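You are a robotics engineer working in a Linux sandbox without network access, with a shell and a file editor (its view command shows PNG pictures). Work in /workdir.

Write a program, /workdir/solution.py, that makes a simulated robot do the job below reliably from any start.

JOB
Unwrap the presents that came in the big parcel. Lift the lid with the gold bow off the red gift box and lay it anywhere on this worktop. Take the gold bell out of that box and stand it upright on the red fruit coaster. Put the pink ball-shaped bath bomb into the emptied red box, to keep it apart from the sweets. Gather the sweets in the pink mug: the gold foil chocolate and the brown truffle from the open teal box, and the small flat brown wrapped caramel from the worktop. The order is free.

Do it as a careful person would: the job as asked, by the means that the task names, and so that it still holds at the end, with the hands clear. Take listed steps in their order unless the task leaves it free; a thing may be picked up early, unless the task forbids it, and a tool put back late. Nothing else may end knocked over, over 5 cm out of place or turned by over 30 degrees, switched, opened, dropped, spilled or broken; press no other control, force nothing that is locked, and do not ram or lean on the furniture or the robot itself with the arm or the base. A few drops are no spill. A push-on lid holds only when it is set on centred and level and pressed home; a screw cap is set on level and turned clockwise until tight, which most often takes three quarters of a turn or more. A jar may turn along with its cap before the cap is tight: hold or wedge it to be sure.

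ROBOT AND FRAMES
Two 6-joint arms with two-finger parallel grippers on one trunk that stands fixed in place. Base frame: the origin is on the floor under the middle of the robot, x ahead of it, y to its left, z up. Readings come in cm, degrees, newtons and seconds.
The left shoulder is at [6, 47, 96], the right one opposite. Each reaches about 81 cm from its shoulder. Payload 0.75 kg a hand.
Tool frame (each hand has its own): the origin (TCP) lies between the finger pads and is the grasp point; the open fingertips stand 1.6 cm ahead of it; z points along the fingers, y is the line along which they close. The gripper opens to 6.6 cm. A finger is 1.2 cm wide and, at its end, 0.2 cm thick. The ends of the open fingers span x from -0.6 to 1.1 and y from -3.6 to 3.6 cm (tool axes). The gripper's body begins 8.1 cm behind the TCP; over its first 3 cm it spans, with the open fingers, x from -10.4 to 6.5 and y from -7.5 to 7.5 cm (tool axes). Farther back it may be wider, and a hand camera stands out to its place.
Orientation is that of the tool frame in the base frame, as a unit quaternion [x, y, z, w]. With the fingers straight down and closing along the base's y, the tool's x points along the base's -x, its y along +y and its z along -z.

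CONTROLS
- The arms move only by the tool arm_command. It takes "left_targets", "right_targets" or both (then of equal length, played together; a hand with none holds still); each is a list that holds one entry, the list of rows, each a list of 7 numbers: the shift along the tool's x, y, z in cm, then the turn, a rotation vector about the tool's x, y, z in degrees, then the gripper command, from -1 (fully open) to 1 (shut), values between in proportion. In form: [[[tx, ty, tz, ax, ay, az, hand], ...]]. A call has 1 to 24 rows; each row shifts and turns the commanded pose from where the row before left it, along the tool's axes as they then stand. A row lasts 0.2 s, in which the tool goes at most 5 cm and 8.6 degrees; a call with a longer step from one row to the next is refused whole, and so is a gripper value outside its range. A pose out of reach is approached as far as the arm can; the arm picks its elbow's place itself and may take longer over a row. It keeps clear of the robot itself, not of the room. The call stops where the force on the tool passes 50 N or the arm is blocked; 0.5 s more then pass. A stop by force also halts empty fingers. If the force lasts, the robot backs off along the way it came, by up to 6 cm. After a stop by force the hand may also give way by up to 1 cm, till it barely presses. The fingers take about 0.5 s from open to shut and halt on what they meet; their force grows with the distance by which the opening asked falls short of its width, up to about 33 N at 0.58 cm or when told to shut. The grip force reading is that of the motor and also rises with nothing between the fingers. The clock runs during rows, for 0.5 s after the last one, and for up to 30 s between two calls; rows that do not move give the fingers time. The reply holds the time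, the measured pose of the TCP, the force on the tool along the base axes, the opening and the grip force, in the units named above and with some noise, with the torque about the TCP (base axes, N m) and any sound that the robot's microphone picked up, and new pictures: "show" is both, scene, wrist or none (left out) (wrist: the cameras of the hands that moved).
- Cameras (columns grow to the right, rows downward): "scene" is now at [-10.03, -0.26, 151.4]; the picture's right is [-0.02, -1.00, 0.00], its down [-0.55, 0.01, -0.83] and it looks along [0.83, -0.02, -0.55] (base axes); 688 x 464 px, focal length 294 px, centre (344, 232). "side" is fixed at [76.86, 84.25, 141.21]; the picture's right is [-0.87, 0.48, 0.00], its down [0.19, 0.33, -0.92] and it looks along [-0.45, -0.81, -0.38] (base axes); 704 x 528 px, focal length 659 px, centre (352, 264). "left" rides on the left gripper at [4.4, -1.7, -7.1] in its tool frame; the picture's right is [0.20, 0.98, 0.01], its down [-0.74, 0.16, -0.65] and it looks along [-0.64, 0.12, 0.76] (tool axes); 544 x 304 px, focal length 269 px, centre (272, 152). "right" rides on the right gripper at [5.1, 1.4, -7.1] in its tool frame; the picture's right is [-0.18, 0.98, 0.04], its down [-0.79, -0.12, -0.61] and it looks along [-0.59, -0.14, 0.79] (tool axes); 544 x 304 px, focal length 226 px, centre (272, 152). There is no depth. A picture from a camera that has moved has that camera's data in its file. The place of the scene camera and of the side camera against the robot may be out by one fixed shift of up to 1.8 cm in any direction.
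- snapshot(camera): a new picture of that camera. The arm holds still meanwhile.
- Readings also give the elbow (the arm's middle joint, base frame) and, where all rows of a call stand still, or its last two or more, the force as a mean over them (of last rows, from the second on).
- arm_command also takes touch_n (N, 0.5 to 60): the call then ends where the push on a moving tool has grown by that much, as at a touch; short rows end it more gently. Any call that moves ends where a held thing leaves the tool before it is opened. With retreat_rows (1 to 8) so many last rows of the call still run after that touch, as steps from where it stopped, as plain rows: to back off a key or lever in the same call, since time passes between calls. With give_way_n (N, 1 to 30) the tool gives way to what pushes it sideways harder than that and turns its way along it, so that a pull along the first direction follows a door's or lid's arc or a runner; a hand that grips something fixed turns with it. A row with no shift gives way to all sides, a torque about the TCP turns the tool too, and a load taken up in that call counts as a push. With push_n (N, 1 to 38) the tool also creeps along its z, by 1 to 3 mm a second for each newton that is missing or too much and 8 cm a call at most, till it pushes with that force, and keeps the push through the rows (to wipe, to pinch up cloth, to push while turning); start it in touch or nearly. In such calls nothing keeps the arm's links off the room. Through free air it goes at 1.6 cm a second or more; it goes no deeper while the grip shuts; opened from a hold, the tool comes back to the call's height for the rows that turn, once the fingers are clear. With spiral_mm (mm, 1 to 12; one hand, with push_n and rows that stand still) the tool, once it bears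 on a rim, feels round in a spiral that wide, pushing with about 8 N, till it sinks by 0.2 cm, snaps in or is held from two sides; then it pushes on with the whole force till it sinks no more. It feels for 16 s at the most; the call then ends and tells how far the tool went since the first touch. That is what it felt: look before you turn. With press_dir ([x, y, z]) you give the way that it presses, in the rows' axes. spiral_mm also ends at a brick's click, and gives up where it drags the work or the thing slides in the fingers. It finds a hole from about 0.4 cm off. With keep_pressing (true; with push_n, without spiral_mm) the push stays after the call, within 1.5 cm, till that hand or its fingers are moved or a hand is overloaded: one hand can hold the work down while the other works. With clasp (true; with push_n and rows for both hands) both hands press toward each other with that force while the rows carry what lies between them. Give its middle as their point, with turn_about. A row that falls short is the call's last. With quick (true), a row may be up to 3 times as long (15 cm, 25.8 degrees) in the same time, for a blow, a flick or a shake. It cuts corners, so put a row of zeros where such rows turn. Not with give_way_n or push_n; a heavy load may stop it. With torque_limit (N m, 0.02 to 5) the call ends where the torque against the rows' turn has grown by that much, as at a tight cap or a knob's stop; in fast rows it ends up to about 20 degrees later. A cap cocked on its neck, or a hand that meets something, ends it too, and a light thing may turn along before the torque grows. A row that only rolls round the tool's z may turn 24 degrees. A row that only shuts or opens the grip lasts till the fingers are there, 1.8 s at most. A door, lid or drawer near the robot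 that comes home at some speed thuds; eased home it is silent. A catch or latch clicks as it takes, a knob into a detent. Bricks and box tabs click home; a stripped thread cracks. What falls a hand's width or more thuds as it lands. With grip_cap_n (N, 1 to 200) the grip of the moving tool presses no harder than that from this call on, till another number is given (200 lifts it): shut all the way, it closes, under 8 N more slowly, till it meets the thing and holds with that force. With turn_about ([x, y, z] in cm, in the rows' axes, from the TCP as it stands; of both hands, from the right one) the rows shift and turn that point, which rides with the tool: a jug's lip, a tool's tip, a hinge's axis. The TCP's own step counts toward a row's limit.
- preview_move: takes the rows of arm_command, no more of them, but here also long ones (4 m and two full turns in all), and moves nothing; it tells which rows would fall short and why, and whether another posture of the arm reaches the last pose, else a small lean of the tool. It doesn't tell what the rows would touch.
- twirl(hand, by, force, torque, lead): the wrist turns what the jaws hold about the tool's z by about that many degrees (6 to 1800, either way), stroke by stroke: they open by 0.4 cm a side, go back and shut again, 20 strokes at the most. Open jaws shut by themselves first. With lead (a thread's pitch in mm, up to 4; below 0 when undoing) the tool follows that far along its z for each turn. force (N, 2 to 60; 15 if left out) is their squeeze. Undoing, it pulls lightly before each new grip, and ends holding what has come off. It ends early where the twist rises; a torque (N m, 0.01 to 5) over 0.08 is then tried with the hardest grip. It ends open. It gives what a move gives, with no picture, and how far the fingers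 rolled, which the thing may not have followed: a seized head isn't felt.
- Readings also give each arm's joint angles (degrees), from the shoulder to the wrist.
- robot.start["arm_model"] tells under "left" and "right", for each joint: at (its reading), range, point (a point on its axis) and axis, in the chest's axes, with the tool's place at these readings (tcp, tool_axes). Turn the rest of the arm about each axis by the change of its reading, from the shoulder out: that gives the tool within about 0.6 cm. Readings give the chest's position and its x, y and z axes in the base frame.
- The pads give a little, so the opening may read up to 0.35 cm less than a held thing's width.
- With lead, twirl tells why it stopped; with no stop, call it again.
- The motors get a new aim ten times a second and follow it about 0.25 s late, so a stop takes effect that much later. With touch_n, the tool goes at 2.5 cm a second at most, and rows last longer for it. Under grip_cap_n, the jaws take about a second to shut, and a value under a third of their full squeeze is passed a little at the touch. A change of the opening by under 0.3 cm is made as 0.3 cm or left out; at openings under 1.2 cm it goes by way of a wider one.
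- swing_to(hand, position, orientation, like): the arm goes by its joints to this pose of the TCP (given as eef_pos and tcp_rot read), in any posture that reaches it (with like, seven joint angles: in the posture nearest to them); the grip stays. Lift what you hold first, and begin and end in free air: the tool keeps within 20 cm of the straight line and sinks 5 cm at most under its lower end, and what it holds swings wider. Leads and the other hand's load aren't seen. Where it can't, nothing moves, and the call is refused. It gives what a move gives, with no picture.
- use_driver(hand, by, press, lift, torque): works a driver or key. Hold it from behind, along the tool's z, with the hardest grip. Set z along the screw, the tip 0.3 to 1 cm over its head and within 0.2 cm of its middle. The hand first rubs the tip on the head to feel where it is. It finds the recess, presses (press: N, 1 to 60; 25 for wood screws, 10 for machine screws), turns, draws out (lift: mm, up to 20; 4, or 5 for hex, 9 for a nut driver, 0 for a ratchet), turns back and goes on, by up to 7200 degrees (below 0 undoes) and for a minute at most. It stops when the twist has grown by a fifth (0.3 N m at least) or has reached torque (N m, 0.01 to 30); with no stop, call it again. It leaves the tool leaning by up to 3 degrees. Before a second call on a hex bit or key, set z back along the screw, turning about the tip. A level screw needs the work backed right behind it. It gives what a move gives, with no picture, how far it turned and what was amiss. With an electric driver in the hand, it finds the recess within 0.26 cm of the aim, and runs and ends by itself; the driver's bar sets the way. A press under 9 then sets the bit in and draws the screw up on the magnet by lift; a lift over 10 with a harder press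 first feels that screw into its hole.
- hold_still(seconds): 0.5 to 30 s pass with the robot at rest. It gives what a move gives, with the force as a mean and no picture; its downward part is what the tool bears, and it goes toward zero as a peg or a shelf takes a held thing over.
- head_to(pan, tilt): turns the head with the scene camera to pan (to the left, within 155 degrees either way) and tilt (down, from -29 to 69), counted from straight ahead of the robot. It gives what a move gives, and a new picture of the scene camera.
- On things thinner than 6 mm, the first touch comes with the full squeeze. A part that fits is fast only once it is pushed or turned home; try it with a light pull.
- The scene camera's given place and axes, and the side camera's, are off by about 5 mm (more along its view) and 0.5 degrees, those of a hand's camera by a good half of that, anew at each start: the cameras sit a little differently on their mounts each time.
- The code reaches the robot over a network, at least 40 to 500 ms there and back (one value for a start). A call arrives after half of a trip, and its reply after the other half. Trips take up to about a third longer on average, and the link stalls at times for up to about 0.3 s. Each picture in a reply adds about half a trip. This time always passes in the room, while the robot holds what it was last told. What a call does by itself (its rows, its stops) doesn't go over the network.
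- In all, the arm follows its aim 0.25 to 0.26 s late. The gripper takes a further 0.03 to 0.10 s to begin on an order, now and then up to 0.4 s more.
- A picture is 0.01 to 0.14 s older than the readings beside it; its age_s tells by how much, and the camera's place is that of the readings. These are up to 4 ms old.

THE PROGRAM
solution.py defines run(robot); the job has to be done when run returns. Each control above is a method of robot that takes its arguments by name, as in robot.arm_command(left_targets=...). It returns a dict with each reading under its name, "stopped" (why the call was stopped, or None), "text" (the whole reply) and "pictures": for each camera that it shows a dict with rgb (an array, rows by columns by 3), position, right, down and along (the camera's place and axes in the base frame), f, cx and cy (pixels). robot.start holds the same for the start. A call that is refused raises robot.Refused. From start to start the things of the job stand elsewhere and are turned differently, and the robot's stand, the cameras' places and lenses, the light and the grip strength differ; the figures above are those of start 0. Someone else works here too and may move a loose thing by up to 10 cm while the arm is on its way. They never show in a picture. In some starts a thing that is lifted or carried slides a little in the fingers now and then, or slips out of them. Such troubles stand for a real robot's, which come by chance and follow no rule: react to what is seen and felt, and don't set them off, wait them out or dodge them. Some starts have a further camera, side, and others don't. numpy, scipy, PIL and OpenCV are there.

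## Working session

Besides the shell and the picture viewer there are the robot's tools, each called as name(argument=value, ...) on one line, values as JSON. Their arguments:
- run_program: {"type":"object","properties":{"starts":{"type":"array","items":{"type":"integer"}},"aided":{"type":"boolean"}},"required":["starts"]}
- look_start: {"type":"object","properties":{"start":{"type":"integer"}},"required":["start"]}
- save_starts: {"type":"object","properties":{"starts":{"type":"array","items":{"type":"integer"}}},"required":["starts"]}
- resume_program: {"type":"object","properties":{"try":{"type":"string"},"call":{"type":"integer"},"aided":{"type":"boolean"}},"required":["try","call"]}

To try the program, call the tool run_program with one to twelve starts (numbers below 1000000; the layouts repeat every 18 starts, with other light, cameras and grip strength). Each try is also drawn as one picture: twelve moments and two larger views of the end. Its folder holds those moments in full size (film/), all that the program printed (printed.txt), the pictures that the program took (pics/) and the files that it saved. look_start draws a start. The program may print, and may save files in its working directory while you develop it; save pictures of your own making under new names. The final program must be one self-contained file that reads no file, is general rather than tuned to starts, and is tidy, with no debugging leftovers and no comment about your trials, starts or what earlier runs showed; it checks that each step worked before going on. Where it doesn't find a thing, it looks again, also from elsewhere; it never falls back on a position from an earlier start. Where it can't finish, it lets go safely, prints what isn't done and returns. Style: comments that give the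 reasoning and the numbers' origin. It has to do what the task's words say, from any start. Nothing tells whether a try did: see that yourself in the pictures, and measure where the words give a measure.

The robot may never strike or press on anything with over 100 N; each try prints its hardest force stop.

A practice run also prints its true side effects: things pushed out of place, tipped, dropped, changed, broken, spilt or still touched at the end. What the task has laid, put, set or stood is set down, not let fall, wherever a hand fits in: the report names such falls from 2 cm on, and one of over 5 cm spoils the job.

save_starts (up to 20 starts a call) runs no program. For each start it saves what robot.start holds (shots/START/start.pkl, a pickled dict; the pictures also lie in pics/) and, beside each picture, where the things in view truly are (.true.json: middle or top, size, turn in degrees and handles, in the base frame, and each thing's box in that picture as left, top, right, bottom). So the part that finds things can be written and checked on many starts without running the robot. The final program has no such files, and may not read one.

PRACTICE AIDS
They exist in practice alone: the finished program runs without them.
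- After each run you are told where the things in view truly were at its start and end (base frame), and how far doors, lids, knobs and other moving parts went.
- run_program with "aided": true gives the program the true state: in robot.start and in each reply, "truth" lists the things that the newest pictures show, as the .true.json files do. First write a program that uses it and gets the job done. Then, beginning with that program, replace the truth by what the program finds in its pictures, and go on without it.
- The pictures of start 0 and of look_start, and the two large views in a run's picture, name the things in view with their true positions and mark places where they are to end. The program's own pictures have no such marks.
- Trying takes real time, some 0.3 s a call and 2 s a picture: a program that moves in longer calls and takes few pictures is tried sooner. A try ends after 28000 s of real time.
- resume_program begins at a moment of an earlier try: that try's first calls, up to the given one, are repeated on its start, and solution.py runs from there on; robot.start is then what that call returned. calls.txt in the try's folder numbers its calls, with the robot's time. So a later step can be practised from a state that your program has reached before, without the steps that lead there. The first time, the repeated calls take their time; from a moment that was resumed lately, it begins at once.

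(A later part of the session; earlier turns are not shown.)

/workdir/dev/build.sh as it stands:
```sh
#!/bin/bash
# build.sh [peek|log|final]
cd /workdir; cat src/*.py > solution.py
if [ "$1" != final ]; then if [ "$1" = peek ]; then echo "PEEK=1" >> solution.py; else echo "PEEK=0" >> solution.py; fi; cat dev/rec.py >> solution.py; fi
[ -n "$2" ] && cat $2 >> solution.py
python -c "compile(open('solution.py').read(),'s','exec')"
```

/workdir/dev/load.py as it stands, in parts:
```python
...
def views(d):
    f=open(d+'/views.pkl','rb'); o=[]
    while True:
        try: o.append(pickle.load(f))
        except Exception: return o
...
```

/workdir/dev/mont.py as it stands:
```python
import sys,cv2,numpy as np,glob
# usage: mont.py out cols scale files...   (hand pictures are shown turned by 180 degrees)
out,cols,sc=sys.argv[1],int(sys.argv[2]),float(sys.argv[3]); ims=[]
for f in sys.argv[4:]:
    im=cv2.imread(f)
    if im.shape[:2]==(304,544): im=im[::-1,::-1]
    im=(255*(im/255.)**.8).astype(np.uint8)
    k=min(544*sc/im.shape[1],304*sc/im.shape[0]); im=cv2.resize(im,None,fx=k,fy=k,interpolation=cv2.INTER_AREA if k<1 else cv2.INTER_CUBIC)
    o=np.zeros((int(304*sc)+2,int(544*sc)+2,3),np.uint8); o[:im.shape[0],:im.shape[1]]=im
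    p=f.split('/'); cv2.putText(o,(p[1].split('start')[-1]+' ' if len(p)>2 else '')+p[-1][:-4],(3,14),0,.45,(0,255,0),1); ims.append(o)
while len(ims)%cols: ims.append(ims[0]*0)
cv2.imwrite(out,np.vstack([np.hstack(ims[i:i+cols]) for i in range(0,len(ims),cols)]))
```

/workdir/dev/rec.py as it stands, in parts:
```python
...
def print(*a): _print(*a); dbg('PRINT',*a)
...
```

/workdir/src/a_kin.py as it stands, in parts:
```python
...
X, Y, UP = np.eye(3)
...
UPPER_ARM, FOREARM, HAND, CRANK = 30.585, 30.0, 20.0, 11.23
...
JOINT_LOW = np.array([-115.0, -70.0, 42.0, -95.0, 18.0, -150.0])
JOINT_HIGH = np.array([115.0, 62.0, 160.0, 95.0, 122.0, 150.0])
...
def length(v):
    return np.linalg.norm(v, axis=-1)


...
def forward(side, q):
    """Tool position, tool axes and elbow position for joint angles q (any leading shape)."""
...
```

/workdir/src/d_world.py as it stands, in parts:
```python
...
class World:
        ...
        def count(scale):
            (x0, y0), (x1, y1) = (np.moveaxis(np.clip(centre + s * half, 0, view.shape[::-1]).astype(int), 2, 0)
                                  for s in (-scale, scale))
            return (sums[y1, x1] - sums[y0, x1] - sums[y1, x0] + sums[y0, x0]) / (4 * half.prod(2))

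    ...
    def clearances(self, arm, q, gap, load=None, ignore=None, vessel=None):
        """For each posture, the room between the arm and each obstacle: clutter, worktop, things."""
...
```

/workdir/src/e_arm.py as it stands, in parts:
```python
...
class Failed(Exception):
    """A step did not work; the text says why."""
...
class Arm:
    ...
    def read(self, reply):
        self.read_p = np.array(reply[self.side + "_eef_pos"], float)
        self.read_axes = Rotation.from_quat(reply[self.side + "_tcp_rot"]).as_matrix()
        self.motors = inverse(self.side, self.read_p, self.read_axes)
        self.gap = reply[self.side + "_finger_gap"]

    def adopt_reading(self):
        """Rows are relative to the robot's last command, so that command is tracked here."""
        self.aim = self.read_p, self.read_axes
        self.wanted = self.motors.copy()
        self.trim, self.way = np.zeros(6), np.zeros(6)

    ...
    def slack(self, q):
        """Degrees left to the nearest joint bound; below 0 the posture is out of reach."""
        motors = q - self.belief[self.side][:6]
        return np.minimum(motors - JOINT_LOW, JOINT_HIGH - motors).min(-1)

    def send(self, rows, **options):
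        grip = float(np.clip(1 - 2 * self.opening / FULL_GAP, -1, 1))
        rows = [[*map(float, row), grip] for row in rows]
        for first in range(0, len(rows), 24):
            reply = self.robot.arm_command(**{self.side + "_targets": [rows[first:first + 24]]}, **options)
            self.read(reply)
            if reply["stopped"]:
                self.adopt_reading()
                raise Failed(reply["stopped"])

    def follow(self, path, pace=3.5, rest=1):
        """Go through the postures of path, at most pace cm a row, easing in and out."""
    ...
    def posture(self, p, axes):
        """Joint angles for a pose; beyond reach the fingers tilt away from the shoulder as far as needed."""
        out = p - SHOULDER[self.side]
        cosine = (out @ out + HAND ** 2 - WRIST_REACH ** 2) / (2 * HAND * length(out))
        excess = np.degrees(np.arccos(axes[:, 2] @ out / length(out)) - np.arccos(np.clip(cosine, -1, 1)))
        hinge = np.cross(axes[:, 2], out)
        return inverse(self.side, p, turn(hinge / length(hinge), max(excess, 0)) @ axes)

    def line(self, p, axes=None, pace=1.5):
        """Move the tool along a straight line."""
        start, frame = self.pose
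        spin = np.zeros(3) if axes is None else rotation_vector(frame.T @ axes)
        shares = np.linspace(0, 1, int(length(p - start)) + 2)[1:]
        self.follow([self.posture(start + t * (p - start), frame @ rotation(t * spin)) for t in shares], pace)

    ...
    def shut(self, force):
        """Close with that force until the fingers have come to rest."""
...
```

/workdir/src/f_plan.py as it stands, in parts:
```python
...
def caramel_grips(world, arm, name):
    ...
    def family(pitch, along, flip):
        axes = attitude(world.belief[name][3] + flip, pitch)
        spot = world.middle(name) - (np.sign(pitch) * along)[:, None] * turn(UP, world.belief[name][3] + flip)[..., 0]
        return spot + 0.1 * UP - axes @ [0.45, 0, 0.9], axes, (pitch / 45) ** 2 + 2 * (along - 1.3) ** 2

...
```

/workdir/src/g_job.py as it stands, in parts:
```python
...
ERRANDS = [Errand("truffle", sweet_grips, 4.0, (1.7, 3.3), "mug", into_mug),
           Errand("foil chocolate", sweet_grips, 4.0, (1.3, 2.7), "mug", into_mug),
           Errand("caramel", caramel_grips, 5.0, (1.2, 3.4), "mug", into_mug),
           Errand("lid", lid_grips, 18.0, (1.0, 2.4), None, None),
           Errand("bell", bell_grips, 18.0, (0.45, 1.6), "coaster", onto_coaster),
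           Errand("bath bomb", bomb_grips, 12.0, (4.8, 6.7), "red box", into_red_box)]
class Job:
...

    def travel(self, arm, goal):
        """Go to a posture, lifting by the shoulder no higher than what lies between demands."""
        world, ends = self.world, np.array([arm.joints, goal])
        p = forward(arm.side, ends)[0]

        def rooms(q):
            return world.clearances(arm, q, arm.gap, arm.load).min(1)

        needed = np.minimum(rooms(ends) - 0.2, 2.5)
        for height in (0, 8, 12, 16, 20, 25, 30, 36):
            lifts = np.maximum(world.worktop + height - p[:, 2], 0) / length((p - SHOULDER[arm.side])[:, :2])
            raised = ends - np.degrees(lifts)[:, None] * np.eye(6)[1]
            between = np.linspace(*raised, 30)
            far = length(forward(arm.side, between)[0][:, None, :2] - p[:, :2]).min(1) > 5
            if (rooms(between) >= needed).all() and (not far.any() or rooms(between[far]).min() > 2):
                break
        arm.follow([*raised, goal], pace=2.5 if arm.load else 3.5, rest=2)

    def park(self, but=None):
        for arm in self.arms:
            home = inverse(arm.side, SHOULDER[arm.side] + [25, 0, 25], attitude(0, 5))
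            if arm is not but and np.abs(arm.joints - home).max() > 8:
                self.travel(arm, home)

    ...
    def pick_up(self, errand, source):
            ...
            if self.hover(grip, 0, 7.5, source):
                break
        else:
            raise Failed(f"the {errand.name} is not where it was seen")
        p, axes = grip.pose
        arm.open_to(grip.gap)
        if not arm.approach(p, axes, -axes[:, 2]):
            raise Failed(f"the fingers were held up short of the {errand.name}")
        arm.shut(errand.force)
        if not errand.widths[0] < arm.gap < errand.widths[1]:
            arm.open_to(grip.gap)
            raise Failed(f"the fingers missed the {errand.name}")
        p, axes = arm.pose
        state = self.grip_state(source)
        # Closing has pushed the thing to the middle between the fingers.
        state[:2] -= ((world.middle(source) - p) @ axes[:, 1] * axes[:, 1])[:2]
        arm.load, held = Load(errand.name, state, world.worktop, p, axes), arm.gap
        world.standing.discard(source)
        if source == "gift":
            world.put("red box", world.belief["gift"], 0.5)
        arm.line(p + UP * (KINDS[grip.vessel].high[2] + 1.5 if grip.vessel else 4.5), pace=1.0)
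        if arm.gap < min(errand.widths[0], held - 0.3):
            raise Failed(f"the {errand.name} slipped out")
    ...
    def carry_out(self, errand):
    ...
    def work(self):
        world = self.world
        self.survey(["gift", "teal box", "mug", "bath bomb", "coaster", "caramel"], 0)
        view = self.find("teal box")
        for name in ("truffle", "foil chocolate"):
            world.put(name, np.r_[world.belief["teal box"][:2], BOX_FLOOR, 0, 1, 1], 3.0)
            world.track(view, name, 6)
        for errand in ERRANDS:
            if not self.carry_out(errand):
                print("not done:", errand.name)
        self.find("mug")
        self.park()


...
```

```bash
cd /workdir && cut -c1-230 runs/008_start0/out.txt | head -90; ls runs/008_start0 | head -20; head -c 1500 runs/008_start0/calls.txt
```

```text
 37 discover gift [46.56 -6.29  0.   12.94]
 37 discover teal box [43.27 11.42  0.   15.94]
 37 discover mug [56.27 26.29  0.    0.  ]
 37 discover bath bomb [ 43.49 -37.51   0.     0.  ]
 37 discover coaster [ 61.84   4.39   0.   -29.48]
 37 discover caramel [43.   36.    0.   50.29]
 42 view21 l ['teal box'] TEAL0 COAS0 teal[-0.79  0.18  0.39]
 47 view22 l ['mug'] MUG0 mug[-0.97 -0.02  0.29]
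 52 view23 l ['truffle', 'teal box'] TEAL0 MUG1 COAS0 TRUF0 truf[-0.79  0.34  0.21] teal[-0.74  0.25  0.23]
 52 PLAN sweet_grips left [-76.11   5.78   0.53] cost 6.40 p [43.69 10.8  94.14] q [-43.  32.  67.  -3.  76.  34.] teal box:0.4 gift:1.4 foil chocolate:1.1
 57 view24 l ['truffle', 'teal box'] gift- teal- TRUF0 truf[-0.73  0.32  0.17]
 57   hover True [ 0.06 -0.01 -0.04]
 65   approach True (-1,0,7)(0,0,3)(1,-1,-1)(-1,2,-6)(0,1,-1)(0,0,1)(0,1,2) off [ 0.04 -0.05 -0.22]
 67   shut 2.96 4.40
 68 view25 shut
 69 PLAN into_mug left [-12.69   9.37   5.68   0.23   0.28   8.27] cost 8.68 p [ 55.07  25.53 100.66] q [-26.  32.  55.   8.  86. -13.] mug:0.5
 74 view26 l ['mug', 'mug'] coas- 
 75 view27 s ['mug'] GIFT0 TEAL0 MUG0 BATH0 mug[-0.92  0.05  0.17]
 75   hover True [-0.01  0.02 -0.01]
 82   approach True (0,2,6)(-1,0,1)(0,0,0)(0,0,-1)(1,0,-1) off [-0.09 -0.01  0.08]
 83 view28 letgo
 84   let go 2.96 3.37
 91 view29 l ['mug'] MUG0 mug[-0.89  0.05  0.15]
 96 view30 l ['foil chocolate', 'teal box'] TEAL0 COAS0 teal[-0.71  0.26  0.2 ]
101 view31 l ['foil chocolate', 'teal box'] TEAL0 MUG0 COAS0 FOIL1 CARA5 foil[-0.88  0.21  0.01] teal[-0.72  0.24  0.05]
101 PLAN sweet_grips left [-74.86   0.68  -2.31] cost 2.66 p [42.48 14.4  93.72] q [-41.  29.  72.  -2.  80.  34.] teal box:0.7 gift:1.9 mug:2.4
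106 view32 l ['foil chocolate', 'teal box'] gift- TEAL0 COAS0 FOIL0 foil[-0.75  0.3  -0.04] teal[-0.72  0.26  0.  ]
106   hover True [ 0.13  0.08 -0.06]
114   approach True (0,-2,2)(1,0,-1)(0,0,-2)(0,-1,0)(1,-1,-1)(0,1,0)(0,1,0) off [ 0.04 -0.08  0.02]
116   shut 2.29 6.00
117 view33 shut
118 PLAN into_mug left [-16.29   9.77   2.76   0.3    0.04   7.92] cost 6.88 p [ 55.26  25.34 100.27] q [-25.  31.  56.   4.  83.  -9.] mug:0.7
123 view34 l ['mug', 'mug'] COAS0 
124 view35 s ['mug'] GIFT0 TEAL0 MUG0 BATH0 mug[-0.92  0.1  -0.01]
124   hover True [-0.03  0.01 -0.  ]
129   approach True (-1,0,7)(-1,-1,1)(0,0,1)(1,-1,-3) off [-0.07  0.06  0.26]
130 view36 letgo
131   let go 2.29 2.66
138 view37 l ['mug'] MUG0 mug[-0.87  0.11 -0.02]
143 view38 l ['caramel'] MUG0 CARA0 cara[-1.09  0.32 -0.08]
143 PLAN caramel_grips left [-25.    1.3 180. ] cost 0.48 p [42.15 34.15 92.94] q [-32.   8. 109.  28.  63.  82.] 
148 view39 l ['caramel'] CARA0 cara[-1.04  0.32 -0.11]
148   hover True [ 0.06 -0.   -0.03]
156   approach True (0,-1,-2)(0,1,0)(-1,0,0)(0,0,0)(0,-1,0)(0,-1,0)(0,0,0) off [-0.01  0.   -0.01]
158   shut 4.07 4.60
159 view40 shut
160 PRINT caramel: the fingers missed the caramel
167 view41 l ['mug'] MUG0 mug[-0.87  0.14 -0.07]
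172 view42 l ['caramel'] MUG0 CARA0 cara[-1.02  0.36 -0.12]
172 PLAN caramel_grips left [-25.    1.3 180. ] cost 0.48 p [42.23 34.18 92.9 ] q [-32.   8. 109.  28.  63.  82.] 
177 view43 l ['caramel'] CARA0 cara[-0.97  0.32 -0.14]
177   hover True [ 0.05 -0.04 -0.02]
185   approach True (0,-1,-1)(0,0,0)(-1,-1,0)(1,2,0)(-1,0,0)(0,-1,0)(0,0,-1) off [-0.03 -0.03  0.1 ]
187   shut 4.03 4.60
188 view44 shut
189 PRINT caramel: the fingers missed the caramel
196 view45 l ['mug'] MUG0 mug[-0.87  0.16 -0.09]
201 view46 l ['caramel'] MUG0 CARA0 cara[-0.99  0.34 -0.16]
201 PLAN caramel_grips left [-25.    1.3 180. ] cost 0.49 p [42.28 34.16 92.87] q [-32.   8. 109.  28.  64.  81.] 
206 view47 l ['caramel'] CARA0 cara[-0.94  0.31 -0.17]
206   hover True [ 0.05 -0.03 -0.01]
214   approach True (1,0,-1)(0,0,-1)(-1,0,-1)(0,-1,0)(0,1,1)(1,0,0)(0,0,-1) off [-0.05  0.01  0.07]
216   shut 4.37 5.70
217 view48 shut
218 PRINT caramel: the fingers missed the caramel
225 view49 l ['mug'] MUG0 mug[-0.87  0.17 -0.12]
230 view50 l ['caramel'] MUG0 CARA0 cara[-0.96  0.34 -0.18]
230 PLAN caramel_grips left [-25.    1.3 180. ] cost 0.50 p [42.31 34.15 92.85] q [-32.   9. 109.  28.  64.  81.] 
235 view51 l ['caramel'] CARA0 cara[-0.91  0.32 -0.19]
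235   hover True [ 0.05 -0.02 -0.01]
243   approach True (1,0,-1)(0,-1,-1)(-1,-1,0)(0,0,0)(-1,0,-1)(0,0,0)(1,0,-1) off [-0.09  0.03  0.06]
245   shut 3.85 3.60
246 view52 shut
247 PRINT caramel: the fingers missed the caramel
254 view53 l ['mug'] MUG0 mug[-0.87  0.17 -0.14]
259 view54 l ['caramel'] MUG0 CARA0 cara[-0.93  0.36 -0.2 ]
259 PLAN caramel_grips left [-25.    1.3 180. ] cost 0.50 p [42.35 34.18 92.82] q [-32.   9. 109.  28.  64.  81.] 
264 view55 l ['caramel'] CARA0 cara[-0.88  0.34 -0.22]
264   hover True [ 0.05 -0.03 -0.01]
272   approach True (0,0,-3)(-1,0,1)(1,0,-1)(1,-1,0)(0,0,1)(-1,1,0)(0,0,0) off [-0.04 -0.04  0.03]
274   shut 4.18 3.70
275 view56 shut
276 PRINT caramel: the fingers missed the caramel
277 PRINT not done: caramel
282 view57 r ['gift'] BATH6 
286 view58 r ['gift'] BATH0 
290 view59 r ['gift'] BATH0 
333 discover gift [45.59 -3.57  0.    7.76]
336 view70 r ['gift']  
339 view71 r ['gift']  
calls.txt
film
film.png
out.txt
pics
printed.txt
solution.py
v01.jpg
v02.jpg
v03.jpg
v04.jpg
v05.jpg
v06.jpg
v07.jpg
v08.jpg
v09.jpg
v10.jpg
v100.jpg
v101.jpg
v102.jpg
1 3.8 s arm_command
2 5.1 s head_to
3 7.5 s arm_command
4 7.7 s snapshot
5 11.0 s arm_command
6 11.2 s snapshot
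7 12.2 s arm_command
8 12.4 s snapshot
9 13.9 s arm_command
10 17.0 s arm_command
11 17.1 s snapshot
12 18.2 s arm_command
13 19.3 s arm_command
14 20.4 s arm_command
15 23.1 s arm_command
16 23.2 s snapshot
17 24.3 s arm_command
18 25.4 s arm_command
19 26.3 s arm_command
20 27.2 s arm_command
21 31.5 s arm_command
22 31.7 s snapshot
23 32.7 s arm_command
24 33.6 s arm_command
25 34.5 s arm_command
26 39.2 s arm_command
27 39.4 s snapshot
28 40.5 s arm_command
29 41.4 s arm_command
30 42.3 s arm_command
31 44.8 s arm_command
32 45.0 s snapshot
33 46.0 s arm_command
34 46.9 s arm_command
35 47.8 s arm_command
36 52.5 s arm_command
37 52.7 s snapshot
38 61.3 s arm_command
39 62.2 s arm_command
40 63.1 s arm_command
41 67.8 s arm_command
42 68.0 s snapshot
43 69.4 s arm_command
44 70.3 s arm_command
45 71.2 s arm_command
46 73.7 s arm_command
47 73.9 s snapshot
48 75.3 s arm_command
49 76.2 s arm_command
50 77.1 s arm_command
51 79.7 s arm_command
52 79.8 s snapshot
53 81.3 s arm_command
54 82.2 s arm_command
55 83.1 s arm_command
56 86.0 s arm_command
57 86.2 s snapshot
58 87.8 s arm_command
59 89.0 s arm_command
60 90.0 s arm_command
61 91.2 s arm_command
62 92.2 s arm_command
63 94.0 s arm_command
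64 95.0 s arm_command
65 96.1 s arm_command
66 97.8 s arm_command
67 98.9 s arm_command
68 99.1 s snapshot
69 102.2 s arm_command
70 103.2 s arm_command
71 104.1 s arm_co
```

```bash
cd /workdir && cat dev/load.py; python - <<'E'
import pickle,numpy as np
np.set_printoptions(precision=1,suppress=True)
f=open('runs/008_start0/views.pkl','rb')
for i in range(60):
    d=pickle.load(f)
    if i<10 or i>54 or i in(20,21): print(d['n'],d['view']['camera'],d['postures']['right'][0],d['postures']['left'][0])
E
ls runs/008_start0/pics | head; cat runs/008_start0/pics/*right*.json | head -c 900
```

```text
import pickle,glob,sys
def views(d):
    f=open(d+'/views.pkl','rb'); o=[]
    while True:
        try: o.append(pickle.load(f))
        except Exception: return o
def src(g,upto='z'):
    for f in sorted(glob.glob('/workdir/src/*.py')):
        if f.split('/')[-1][0]<=upto: exec(compile(open(f).read(),f,'exec'),g)
1 scene [ -1.7 -16.7  78.5   1.3 113.6  -1.1] [ -0.1 -16.4  80.5   0.1 116.3  -0.2]
2 right [-20.7 -14.6  78.9   1.3 116.5  11.6] [ -0.1 -16.4  80.5   0.1 116.3  -0.2]
3 right [ 21.  -56.7 105.1  -3.8 100.   28.8] [ -0.1 -16.4  80.5   0.1 116.3  -0.2]
4 right [ 17.8 -56.7 105.2  -2.1  99.8  26.5] [ -0.1 -16.4  80.5   0.1 116.3  -0.2]
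5 left [ 175.6  -44.2  116.   -11.5  148.9 -162.5] [-30.9  10.8  50.1  -4.1 101.4  -0.7]
6 left [ 173.1  -41.4  117.7  -10.9  145.6 -148. ] [-63.8   1.4  60.9  14.4 113.1 -11.3]
7 left [ 174.   -41.   117.7   -9.9  145.  -142.1] [-56.2 -40.2 118.1  13.4  87.7 -55.9]
8 left [ 174.   -41.   117.7   -9.9  145.  -142.1] [-17.5   9.9  49.2  -3.4 114.  -12.9]
9 left [ 174.   -41.   117.7   -9.9  145.  -142.1] [  2.    1.6  61.1   0.3 115.1  -4.5]
10 left [ 174.   -41.   117.7   -9.9  145.  -142.1] [ 38.2 -45.6 117.9 -10.3  95.8  34.1]
21 left [ 174.   -41.   117.7   -9.9  145.  -142.1] [-39.2  24.8  55.4  -2.6 101.8  -5.2]
22 left [ 174.   -41.   117.7   -9.9  145.  -142.1] [-22.3  24.5  54.   -1.3  97.5 -11. ]
56 left [ 174.   -41.   117.7   -9.9  144.9 -142.1] [-31.8   9.1 108.   26.8  62.8  79.8]
57 right [ 174.   -41.   117.7   -9.9  144.9 -142.1] [  0.3 -16.7  77.2  -1.5 112.7  -0.5]
58 right [ 174.   -41.   117.7   -9.9  144.9 -142.1] [  0.3 -16.7  77.2  -1.5 112.7  -0.5]
59 right [ 174.   -41.   117.7   -9.9  144.9 -142.1] [  0.3 -16.7  77.2  -1.5 112.7  -0.5]
60 scene [ 174.   -41.   117.7   -9.9  144.9 -142.1] [  0.3 -16.7  77.2  -1.5 112.7  -0.5]
000_left.json
000_left.png
000_right.json
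000_right.png
000_scene.json
000_scene.png
000_side.json
000_side.png
002_scene.json
002_scene.png
{"position": [20.68, -11.84, 126.91], "right": [0.178, 0.9827, -0.0523], "down": [0.7883, -0.1106, 0.6052], "along": [0.589, -0.149, -0.7943], "f": 225.8, "cx": 272.0, "cy": 152.0, "age_s": 0.031}{"position": [25.91, -51.72, 126.74], "right": [0.6703, 0.7415, -0.0299], "down": [0.6094, -0.527, 0.5924], "along": [0.4236, -0.4153, -0.8051], "f": 225.8, "cx": 272.0, "cy": 152.0, "age_s": 0.02}{"position": [8.95, -42.81, 124.19], "right": [0.2807, 0.925, 0.2562], "down": [0.3462, -0.3466, 0.8718], "along": [0.8952, -0.156, -0.4176], "f": 225.8, "cx": 272.0, "cy": 152.0, "age_s": 0.034}{"position": [8.95, -42.81, 124.19], "right": [0.2808, 0.9249, 0.2563], "down": [0.3462, -0.3467, 0.8718], "along": [0.8952, -0.156, -0.4176], "f": 225.8, "cx": 272.0, "cy": 152.0, "age_s": 0.029}{"position": [-0.96, -40.33, 118.51], "right": [0.6643, 0.4894, 0.565], "down": [-0.0921, -0.6965, 0.7117], "along":
```

```bash
cd /workdir && python - <<'E'
import json,glob
for s in (0,1,2,3,5):
    for f in glob.glob(f'shots/{s}/pics/*scene*.true.json'):
        d=json.load(open(f))
        for t in (d if isinstance(d,list) else d.get('things',[])):
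            if 'caramel' in t['name']: print(s,t)
E
python dev/mont.py /tmp/m.png 2 0.7 runs/008_start0/v39.jpg runs/008_start0/v40.jpg runs/008_start0/v48.jpg runs/008_start0/v52.jpg
```

```text
0 {'name': 'wrapped caramel', 'centre': [44.5, 35.5, 92.3], 'size': [4.2, 9.4, 1.9], 'yaw': 161.0, 'tilt': 0, 'foot_top_z': [91.4, 93.3], 'box': [185, 297, 210, 315]}
1 {'name': 'wrapped caramel', 'centre': [36.2, 27.3, 92.4], 'size': [4.2, 9.4, 1.9], 'yaw': 84.0, 'tilt': 0, 'foot_top_z': [91.5, 93.4], 'box': [230, 204, 254, 229]}
2 {'name': 'wrapped caramel', 'centre': [38.0, 46.3, 91.3], 'size': [4.2, 9.4, 1.9], 'yaw': -3.0, 'tilt': 0, 'foot_top_z': [90.3, 92.2], 'box': [178, 235, 207, 247]}
3 {'name': 'wrapped caramel', 'centre': [41.3, 48.7, 92.0], 'size': [4.2, 9.4, 1.9], 'yaw': -98.0, 'tilt': 0, 'foot_top_z': [91.1, 93.0], 'box': [172, 232, 207, 257]}
5 {'name': 'wrapped caramel', 'centre': [52.1, 19.0, 92.6], 'size': [4.2, 9.4, 1.9], 'yaw': -180.0, 'tilt': 0, 'foot_top_z': [91.7, 93.5], 'box': [148, 291, 189, 302]}
```

View /tmp/m.png

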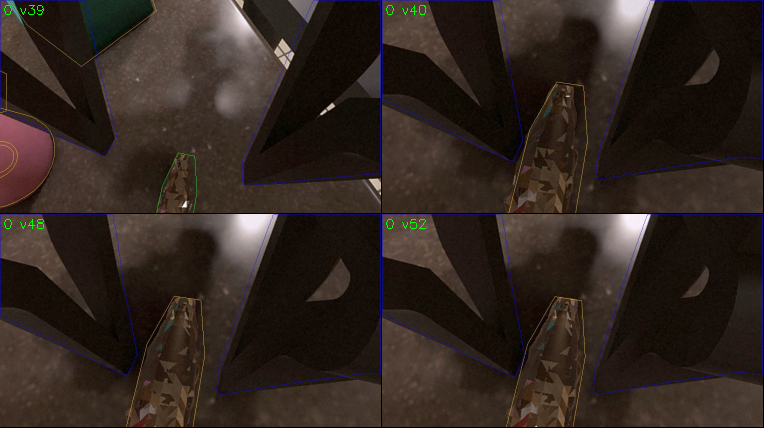

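```bash
cd /workdir && cat > solution.py <<'E'
import numpy as np
from scipy.spatial.transform import Rotation
def run(robot):
    r=robot.start
    R=Rotation.from_quat(r['left_tcp_rot']).as_matrix()
    g=1-2*4.6/6.6
    def mv(d,g,**k):
        r=robot.arm_command(left_targets=[[[*(R.T@np.array(d,float)),0,0,0,g],[0,0,0,0,0,0,g]]],**k)
        print(r['clock'],r['left_eef_pos'],r['left_finger_gap'],r['left_grasp_force'],r['left_force']); return r
    mv([0,0,0],g)
    mv([0,0,1.2],g)
    for i in range(4): r=mv([0,0,0],1,grip_cap_n=5)
    r=mv([0,0,0],1,show='wrist')
    r=mv([0,0,4],1,show='wrist')
    print(r['text'])
    r=robot.arm_command(left_targets=[[[*(R.T@np.array([4.5,0,0.5],float)),0,0,0,1]]*10])
    print(r['text'][:600],r['stopped'])
E
```

```text
(no output)
```

resume_program(try="008_start0", call=156, aided=true)

```text
start 0: the program ran to its end; ended at 231 s after 9 calls; force stops 0; side effects: white mug was pushed out of place; caramel bar is still touched; picture: runs/009_start0/film.png
truly, at the start (base frame, cm): box lid middle [45.7, -4.2, 101.0], turned -82.0 degrees; fruit coaster middle [62.4, 4.2, 91.6], turned 60.0 degrees; wrapped caramel middle [44.5, 35.5, 92.3], turned 161.0 degrees; mug middle [55.1, 23.5, 96.1], turned -103.0 degrees; foil chocolate middle [43.2, 14.6, 92.7], turned -76.0 degrees; chocolate truffle middle [44.4, 10.8, 92.9], turned -76.0 degrees; bath bomb middle [43.9, -38.2, 94.4], turned 148.0 degrees; gift box middle [45.7, -4.2, 96.2], turned -82.0 degrees; front packing tape middle [56.7, -24.9, 99.9], turned -90.0 degrees; mug middle [61.4, 38.8, 96.3], turned -110.0 degrees; gift box middle [43.8, 12.7, 94.5], turned -76.0 degrees
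truly, at the end (base frame, cm): box lid middle [45.7, -4.2, 101.0], turned -82.0 degrees; fruit coaster middle [62.4, 4.2, 91.6], turned 60.0 degrees; wrapped caramel middle [64.9, 36.0, 98.0], turned 157.0 degrees; mug middle [55.1, 23.5, 96.1], turned -103.0 degrees; chocolate truffle middle [55.2, 26.8, 93.4], turned -142.0 degrees; bath bomb middle [43.9, -38.2, 94.4], turned 148.0 degrees; gift box middle [45.7, -4.2, 96.2], turned -82.0 degrees; mug middle [67.9, 42.3, 96.3], turned -90.0 degrees; ribbon middle [74.2, 31.4, 91.5]; slotted wooden block middle [90.9, 31.5, 99.4], turned -90.0 degrees; gift box middle [43.8, 12.7, 94.5], turned -76.0 degrees; pitcher middle [85.4, 10.7, 101.0], turned -91.0 degrees; plastic cup middle [62.6, 62.4, 80.3], turned -40.0 degrees; filter tap handle middle [92.3, 51.7, 97.0], turned to -0.0 degrees (shut 0.0, open 90.0); top kitchen chest drawer middle [57.8, 4.9, 78.2], slid to 0.0 (shut 0.0, open 58.5); bag of sugar middle [36.9, -62.0, 98.4], turned -180.0 degrees
truly, parts that move: top kitchen chest drawer slides from 0 (shut) to 585 (open) mm: 0 at the start, 0 to 0 on the way, 0 at the end; second kitchen chest drawer slides from 0 (shut) to 585 (open) mm: 0 at the start, 0 to 0 on the way, 0 at the end; filter tap handle turns from 0 (shut) to 90 (open) degrees: -0 at the start, -0 to -0 on the way, -0 at the end
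218.6 [42.49, 33.73, 92.79] 4.48 0.4 [4.4, -4.8, 9.3]
219.7 [42.23, 33.87, 92.82] 4.48 0.3 [-5.0, 3.0, -5.0]
222.7 [42.19, 33.92, 92.92] 2.59 6.9 [-3.9, 2.5, -0.4]
223.8 [42.19, 33.92, 92.93] 2.59 6.6 [-4.1, 2.7, 0.1]
224.9 [42.19, 33.92, 92.93] 2.59 6.6 [-3.6, 3.2, -0.7]
226.0 [42.19, 33.92, 92.93] 2.59 6.6 [-4.5, 2.9, -1.1]
227.1 [42.19, 33.92, 92.93] 2.59 7.3 [-4.4, 3.5, 0.6]
228.2 [42.33, 33.81, 96.16] 2.59 7.0 [-1.2, 1.5, -10.3]
clock: 228.2
left_eef_pos: [42.33, 33.81, 96.16]
left_tcp_rot: [0.87, 0.45, 0.176, -0.096]
left_force: [-1.2, 1.5, -10.3]
left_ft_torque: [-0.16, -0.37, -0.13]
left_finger_gap: 2.59
left_grasp_force: 7.0
left_joint angles: [31.6, 6.8, 0.0, 103.8, -24.6, 70.2, -85.1]
left_elbow: [14.1, 42.01, 125.11]
right_eef_pos: [5.52, -44.98, 114.67]
right_tcp_rot: [0.393, 0.846, 0.166, 0.321]
right_force: [3.1, 0.1, 2.3]
right_ft_torque: [-0.04, -0.3, 0.03]
right_finger_gap: 6.59
right_grasp_force: 0.1
right_joint angles: [-5.9, -86.4, 0.0, 117.8, 5.9, 106.6, 47.7]
right_elbow: [-23.4, -43.89, 103.82]
left joints allow a turn about the tool's z of: [90.0, -260.0]
chest position: [-0.0, -0.0, 95.98]
chest axes: [[1.0, 0.0, 0.0], [0.0, 1.0, 0.0], [0.0, 0.0, 1.0]]
head pan, tilt: [0.0, 41.9]
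clock: 230.4
left_eef_pos: [63.65, 33.55, 99.11]
left_tcp_rot: [0.873, 0.448, 0.176, -0.086]
left_force: [-12.4, 3.3, -2.5]
left_ft_torque: [0.06, 0.01, 0.07]
left_finger_gap: 2.59
left_grasp_force: 5.7
left_joint angles: [20.3, 55.8, 0.0, 15.6, -22.1, 101.1, -111.1]
left_elbow: [32.4, 37.2, 107.99]
left hand out of reach, approached as far as the arm can: row 5 (row 5: the arm is stretched; short by 1.3 cm and 0.0 degrees)
right_eef_pos: [5.52, -44.97, 114.67]
right_tcp_rot: [0.393, 0.846, 0.166, 0.321]
right_force: [3.4, 0.2, 2.7]
right_ft_torque: [-0.04, -0.29, 0.0]
right_finger_gap: 6.59
r None
```

```bash
cd /workdir && cat > dev/ed.py <<'E'
def sub(f,a,b,n=1):
    f='/workdir/'+(f if '/' in f else [x for x in __import__('glob').glob('src/'+f+'_*.py',root_dir='/workdir')][0]); s=open(f).read()
    assert s.count(a)==n,(f,s.count(a),a[:80]); open(f,'w').write(s.replace(a,b))
def between(f,a,b,new):
    f='/workdir/'+(f if '/' in f else [x for x in __import__('glob').glob('src/'+f+'_*.py',root_dir='/workdir')][0]); s=open(f).read()
    assert s.count(a)==1,(f,s.count(a),a); i=s.index(a); j=s.index(b,i+1) if b else len(s); open(f,'w').write(s[:i]+new+s[j:])
E
PYTHONPATH=dev python - <<'E'
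from ed import *
sub('e','''        return np.minimum(motors - JOINT_LOW, JOINT_HIGH - motors).min(-1)
''','''        out = UPPER_ARM * np.sin(np.radians(q[..., 1] + CRANK)) + FOREARM * np.sin(np.radians(q[..., 1] + q[..., 2]))
        # The wrist also keeps 14 cm off the waist's axis, near which the waist would have to whirl.
        return np.minimum(np.minimum(motors - JOINT_LOW, JOINT_HIGH - motors).min(-1), 2 * (out - 14))
''')
sub('e','''            if reply["stopped"]:
                self.adopt_reading()
                raise Failed(reply["stopped"])
''','''            if reply["stopped"] or "out of reach" in reply["text"]:
                self.adopt_reading()
                raise Failed(reply["stopped"] or "the arm fell short")
''')
between('g','    def travel(','    def park(','''    def travel(self, arm, goal):
        """Go to a posture: up, across and down, no higher than what lies between demands."""
        world, ends = self.world, np.array([arm.joints, goal])
        p, axes, _ = forward(arm.side, ends)

        def rooms(q):
            return world.clearances(arm, q, arm.gap, arm.load).min(1)

        needed = np.minimum(rooms(ends) - 0.2, 2.5)
        for height in (0, 8, 12, 16, 20, 25, 30, 35):
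            lifts = np.maximum(world.worktop + height - p[:, 2], 0)
            up, down = ([arm.posture(p[i] + lift * UP, axes[i]) for lift in np.linspace(0, lifts[i], 6)] for i in (0, 1))
            between = np.linspace(up[-1], down[-1], 30)
            far = length(forward(arm.side, between)[0][:, None, :2] - p[:, :2]).min(1) > 5
            if (rooms(between) >= needed).all() and (not far.any() or rooms(between[far]).min() > 2):
                break
        arm.follow(up + down[::-1], pace=2.5 if arm.load else 3.5, rest=2)

''')
sub('g','''        arm.shut(errand.force)
        if not''','''        arm.shut(errand.force)
        for ease in (0.2, 0.4, 0.6):
            if arm.gap > errand.widths[1]:
                # So light a squeeze cannot drag the fingertips over what they rest on.
                arm.line(p + ease * UP, axes)
                arm.shut(errand.force)
        if not''')
sub('f','return spot + 0.1 * UP - axes @ [0.45, 0, 0.9], axes,','return spot - axes @ [0.45, 0, 1.15], axes,')
sub('g','''        for errand in ERRANDS:
            if not self.carry_out(errand):
                print("not done:", errand.name)
''','''        for errand in ERRANDS:
            if not self.carry_out(errand):
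                print("not done:", errand.name)
                if errand.name in ("lid", "bell"):
                    break
''')
sub('g','caramel_grips, 5.0, (1.2, 3.4)','caramel_grips, 5.0, (1.2, 3.1)')
E
dev/build.sh peek
```

```text
(no output)
```

run_program(starts=[0,1], aided=true)

```text
start 0: the program ran to its end; ended at 774 s after 340 calls; force stops 0; side effects: none; picture: runs/010_start0/film.png
truly, at the start (base frame, cm): box lid middle [45.7, -4.2, 101.0], turned -82.0 degrees; fruit coaster middle [62.4, 4.2, 91.6], turned 60.0 degrees; wrapped caramel middle [44.5, 35.5, 92.3], turned 161.0 degrees; mug middle [55.1, 23.5, 96.1], turned -103.0 degrees; foil chocolate middle [43.2, 14.6, 92.7], turned -76.0 degrees; chocolate truffle middle [44.4, 10.8, 92.9], turned -76.0 degrees; bath bomb middle [43.9, -38.2, 94.4], turned 148.0 degrees; gift box middle [45.7, -4.2, 96.2], turned -82.0 degrees; front packing tape middle [56.7, -24.9, 99.9], turned -90.0 degrees; mug middle [61.4, 38.8, 96.3], turned -110.0 degrees; gift box middle [43.8, 12.7, 94.5], turned -76.0 degrees
truly, at the end (base frame, cm): box lid middle [43.9, -23.2, 93.5], turned 177.0 degrees; bell ornament middle [45.7, -3.9, 95.9], turned -90.0 degrees; fruit coaster middle [62.4, 4.2, 91.6], turned 60.0 degrees; wrapped caramel middle [56.1, 25.7, 96.1], turned -52.0 degrees; mug middle [55.1, 23.5, 96.1], turned -103.0 degrees; chocolate truffle middle [57.0, 26.0, 93.2], turned -105.0 degrees; bath bomb middle [43.9, -38.2, 94.4], turned 148.0 degrees; gift box middle [45.7, -3.9, 96.2], turned -88.0 degrees; bag of sugar middle [36.9, -62.0, 98.4], turned -180.0 degrees; mug middle [61.4, 38.8, 96.3], turned -110.0 degrees; front packing tape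 middle [56.7, -24.9, 99.9], turned -90.0 degrees; wooden star middle [41.7, -75.6, 92.2], turned -90.0 degrees
truly, parts that move: top kitchen chest drawer slides from 0 (shut) to 585 (open) mm: 0 at the start, 0 to 0 on the way, 0 at the end; second kitchen chest drawer slides from 0 (shut) to 585 (open) mm: 0 at the start, 0 to 0 on the way, 0 at the end
bell: the bell is not where it was seen
bell: the bell is not where it was seen
bell: the bell is not where it was seen
bell: the bell is not where it was seen
bell: the bell is not where it was seen
not done: bell

start 1: the program ran to its end; ended at 1037 s after 498 calls; force stops 0; side effects: none; picture: runs/010_start1/film.png
truly, at the start (base frame, cm): box lid middle [43.7, -0.3, 101.1], turned -103.0 degrees; fruit coaster middle [64.0, 25.5, 91.7], turned 22.0 degrees; wrapped caramel middle [36.2, 27.3, 92.4], turned 84.0 degrees; mug middle [39.0, 38.2, 96.2], turned -173.0 degrees; foil chocolate middle [39.4, 19.5, 92.8], turned -100.0 degrees; chocolate truffle middle [39.0, 15.5, 93.0], turned -100.0 degrees; bath bomb middle [44.2, -31.6, 94.4], turned 177.0 degrees; gift box middle [43.7, -0.4, 96.3], turned -103.0 degrees; tumbler middle [44.1, -60.0, 96.4], turned 135.0 degrees; gift box middle [39.2, 17.5, 94.6], turned -100.0 degrees; wooden star middle [49.6, -71.1, 92.3], turned -83.0 degrees; front packing tape middle [58.5, -19.0, 100.0], turned -83.0 degrees
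truly, at the end (base frame, cm): box lid middle [43.0, -17.9, 93.6], turned 167.0 degrees; bell ornament middle [64.2, 25.5, 96.0], turned -95.0 degrees; fruit coaster middle [64.0, 25.5, 91.7], turned 22.0 degrees; wrapped caramel middle [40.4, 38.6, 95.5], turned -32.0 degrees; mug middle [39.0, 38.2, 96.2], turned -173.0 degrees; chocolate truffle middle [41.7, 38.8, 93.5], turned 88.0 degrees; bath bomb middle [44.9, 1.8, 94.8], turned -73.0 degrees; gift box middle [43.8, -0.1, 96.3], turned -110.0 degrees; tumbler middle [44.1, -60.0, 96.4], turned 135.0 degrees; mug middle [55.8, 44.8, 96.4], turned -103.0 degrees; wooden star middle [49.6, -71.1, 92.3], turned -83.0 degrees; gift box middle [40.0, 17.3, 94.6], turned -100.0 degrees; front packing tape middle [58.5, -19.0, 100.0], turned -83.0 degrees
truly, parts that move: top kitchen chest drawer slides from 0 (shut) to 585 (open) mm: 0 at the start, 0 to 0 on the way, 0 at the end; second kitchen chest drawer slides from 0 (shut) to 585 (open) mm: 0 at the start, 0 to 0 on the way, 0 at the end; filter tap handle turns from 0 (shut) to 90 (open) degrees: -0 at the start, -0 to -0 on the way, -0 at the end; disposer switch turns from -25 (shut) to 25 (open) degrees: -25 at the start, -25 to -25 on the way, -25 at the end
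foil chocolate: the fingers missed the foil chocolate
foil chocolate: the foil chocolate was not found
foil chocolate: the foil chocolate was not found
foil chocolate: the foil chocolate was not found
foil chocolate: the foil chocolate was not found
not done: foil chocolate
bell: the bell was held up above its place
bath bomb: the bath bomb was held up above its place
```

```bash
cd /workdir; cut -c1-210 runs/010_start1/out.txt | grep -v "^ *[0-9]* view[0-9]* \(shut\|letgo\)" | sed -n '14,26p;48,130p'
```

```text
 40   approach True (0,-1,1)(1,-1,-2)(0,1,-2)(-1,-1,0)(-1,0,0)(0,1,-1)(0,0,-1) off [-0.01 -0.04  0.06]
 42   shut 2.98 3.40
 44 PLAN into_mug left [-4.95 -0.17  0.22 -0.12  0.05  8.34] cost 7.73 p [ 41.28  38.46 100.44] q [-14.   2.  99.   0.  80.  -9.] mug:0.7
 46 view27 l ['mug', 'mug']  
 47 view28 s ['mug'] GIFT0 TEAL0 MUG0 COAS0 BATH0 mug[ 0.04  0.03 -0.31]
 47   hover True [-0.01  0.   -0.01]
 53   approach True (1,0,-1)(0,0,0)(-1,0,0)(1,1,1)(0,0,-1) off [-0.01  0.01  0.07]
 55   let go 2.94 3.35
 59 view30 l ['mug'] teal- COAS0 TRUF1 CARA0 
 61 view31 l ['mug'] MUG0 mug[-0.02 -0.01 -0.28]
 63 view32 l ['foil chocolate', 'teal box'] TEAL0 COAS0 FOIL0 foil[ 0.08  0.01 -0.29] teal[ 0.16  0.05 -0.24]
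 63 PLAN sweet_grips left [79.59  6.49  2.67] cost 2.71 p [39.59 19.83 93.55] q [ -41.   21.   85.    4.   79. -121.] teal box:0.6
 66 view33 l ['foil chocolate', 'teal box'] TEAL0 MUG0 FOIL0 foil[ 0.15 -0.05 -0.31] teal[ 0.14  0.04 -0.26]
190 view56 l ['mug'] teal- COAS0 TRUF0 CARA0 
192 view57 l ['mug'] teal- MUG0 CARA0 mug[ 0.12 -0.13 -0.18]
213 discover foil chocolate [83.88 44.62  0.    0.  ]
215 view68 l ['foil chocolate']  
217 view69 l ['foil chocolate']  
220 view70 l ['foil chocolate']  
241 discover foil chocolate False
262 discover foil chocolate [83.62 31.5   0.    0.  ]
265 view81 l ['foil chocolate']  
265 PRINT foil chocolate: the foil chocolate was not found
268 view82 l ['mug'] teal- COAS0 TRUF0 CARA0 
270 view83 l ['mug'] teal- MUG0 TRUF0 mug[ 0.17 -0.11 -0.07]
272 view84 l ['foil chocolate']  
274 view85 l ['foil chocolate']  
277 view86 l ['foil chocolate'] COAS1 
298 discover foil chocolate False
319 discover foil chocolate [84.75 33.88  0.    0.  ]
322 view97 l ['foil chocolate']  
322 PRINT foil chocolate: the foil chocolate was not found
323 PRINT not done: foil chocolate
325 view98 l ['mug'] teal- COAS0 TRUF0 CARA0 
327 view99 l ['mug'] teal- MUG0 mug[ 0.16 -0.12 -0.06]
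329 view100 l ['caramel'] MUG0 COAS0 CARA0 cara[ 0.42  0.34 -0.02]
329 PLAN caramel_grips left [15.04  1.3   0.  ] cost 3.19 p [35.55 28.09 93.61] q [-34.  -5. 122.   4.  49. -13.] mug:0.6 teal box:1.5
331 view101 l ['caramel'] TEAL0 COAS0 CARA0 cara[ 0.38  0.31 -0.05]
331   hover True [-0.04 -0.02 -0.03]
339   approach True (0,1,0)(0,0,0)(1,1,0)(1,1,-1)(0,0,1)(-1,0,0)(0,0,0) off [ 0.01 -0.02 -0.04]
341   shut 2.60 5.40
343 PLAN into_mug left [-132.62  -39.32    1.57    0.29    0.11    8.7 ] cost 7.90 p [ 41.14  38.29 101.65] q [-34.  -5. 113.  42.  70.  84.] mug:1.0 truffle:2.3
345 view103 l ['mug', 'mug'] COAS0 
346 view104 s ['mug'] GIFT0 TEAL0 MUG0 COAS0 BATH0 mug[ 0.1  -0.14 -0.1 ]
346   hover True [-0.06 -0.02 -0.01]
354   approach True (0,-1,-1)(0,1,0)(0,1,0)(-1,0,0)(1,1,0)(0,0,0)(0,0,0) off [ 0.   -0.04  0.03]
356   let go 2.60 3.01
361 view106 r ['gift'] GIFT0 COAS1 gift[ 0.   -0.17 -0.07]
361 PLAN lid_grips right [30.16 -0.02  0.15] cost 0.97 p [ 43.68  -0.65 103.45] q [ 46.  32.  53.  16.  69. -33.] 
363 view107 r ['gift'] GIFT0 MUG0 COAS0 gift[-0.01 -0.2  -0.06]
363   hover True [-0.01 -0.03  0.01]
371   approach True (-1,0,-1)(-1,0,1)(0,0,2)(0,1,0)(0,-1,0)(0,0,0)(0,1,0) off [-0.03 -0.08 -0.02]
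373   shut 1.71 15.40
375 PLAN onto_worktop right [ 42.58 -18.03  -6.14] cost 3.87 p [ 42.47 -18.02  95.69] q [ 49.  12.  99. -31.  54.  70.] 
376   hover True [0. 0. 0.]
381   approach True (-1,2,0)(0,1,0)(0,0,-1)(0,0,1) off [-0.04  0.03 -0.07]
385   touch_down True (0,-1,0)(0,-1,0)(0,-1,-2)(0,-1,-5) off [0.04 0.09 0.14]
387   let go 1.55 3.56
391 view110 r ['lid'] LID0 BATH0 lid[-0.3  -0.28 -0.03]
395 view111 l ['coaster'] COAS0 coas[ 0.37 -0.33  0.02]
398 view112 r ['bell', 'red box'] RED 0 TEAL0 COAS3 BELL0 bell[-0.1  -0.12 -0.05] red [-0.12 -0.27 -0.05]
398 PLAN bell_grips left [-38.09  24.48   0.38] cost 1.29 p [43.86 -0.35 99.68] q [-53.  36.  51.   7.  69. -16.] red box:1.4
401 view113 l ['bell', 'red box'] red - lid- BATH1 BELL0 bell[-0.05 -0.19 -0.05]
401   hover True [ 0.04 -0.06  0.01]
409   approach True (0,0,1)(1,1,-1)(0,0,0)(1,0,0)(-1,-1,1)(-1,0,0)(0,-1,0) off [-0.01  0.08 -0.02]
411   shut 0.99 18.30
413 PLAN onto_coaster left [93.24  2.08 -0.07  0.02] cost 0.80 p [64.15 25.21 99.7 ] q [-20.  38.  48.  -1.  67.   1.] 
415 view115 l ['coaster']  
416 view116 s ['coaster'] RED 0 LID0 TEAL0 MUG0 COAS0 BATH0 coas[ 0.41 -0.31  0.02]
416   hover True [0.09 0.04 0.  ]
421   approach False (0,0,-8) off [-0.01  0.04  1.87]
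421 PRINT bell: the bell was held up above its place
422 PLAN onto_coaster left [94.11  2.14 -0.08  0.03] cost 0.83 p [64.21 25.27 99.71] q [-20.  38.  48.  -0.  67.   0.] 
424 view117 l ['coaster']  
425 view118 s ['coaster'] RED 0 LID0 TEAL0 MUG0 COAS0 BATH0 coas[ 0.51 -0.27  0.02]
425   hover True [0.09 0.04 0.  ]
431   approach True (2,0,0)(0,-1,5)(-2,-1,6) off [ 0.17  0.06 -0.56]
435   touch_down True (1,0,1)(0,0,0)(-1,1,-3)(-1,1,-5) off [ 0.14 -0.15 -0.33]
437   let go 0.99 3.01
441 view120 l ['bell']  
443 view121 l ['bell'] BELL0 bell[ 0.3  -0.42 -0.03]
446 view122 r ['red box'] RED 0 TEAL0 COAS2 red [-0.15 -0.28 -0.05]
448 view123 r ['bath bomb'] LID0 BATH0 bath[-0.41 -0.35 -0.01]
448 PLAN bomb_grips right [ 82.67  -0.41 -20.92] cost 0.14 p [ 43.67 -31.52  94.8 ] q [ 28.   3. 111. -16.  50. -46.] 
450 view124 r ['bath bomb'] LID1 BATH0 bath[-0.44 -0.35 -0.04]
450   hover True [-0.03 -0.   -0.03]
458   approach True (1,0,-2)(-1,0,0)(0,-1,0)(1,0,0)(0,0,0)(0,0,0)(-1,0,1) off [ 0.08 -0.02 -0.06]
460   shut 6.14 9.60
462 PLAN into_red_box right [-158.61  -16.41   -9.36    1.27    1.74    0.22] cost 17.55 p [44.52  1.15 95.16] q [  51.   44.   44.   -0.   73. -149.] red box:-0.0
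464 view126 r ['red box', 'red box'] RED 0 TEAL0 MUG0 red [-0.16 -0.26 -0.1 ] red [-0.16 -0.26 -0.1 ]
464   hover True [-0.    0.04 -0.01]
470   approach False (1,1,-16) off [-0.13 -0.07  9.57]
470 PRINT bath bomb: the bath bomb was held up above its place
470 PLAN into_red_box right [-158.61  -16.41   -9.36    1.27    1.74    0.22] cost 17.61 p [44.52  1.19 95.15] q [  51.   44.   44.   -0.   73. -148.] red box:-0.0
472 view127 r ['red box', 'red box'] RED 0 TEAL0 MUG0 red [-0.14 -0.25 -0.11] red [-0.14 -0.25 -0.11]
472   hover True [ 0.02  0.01 -0.01]
```

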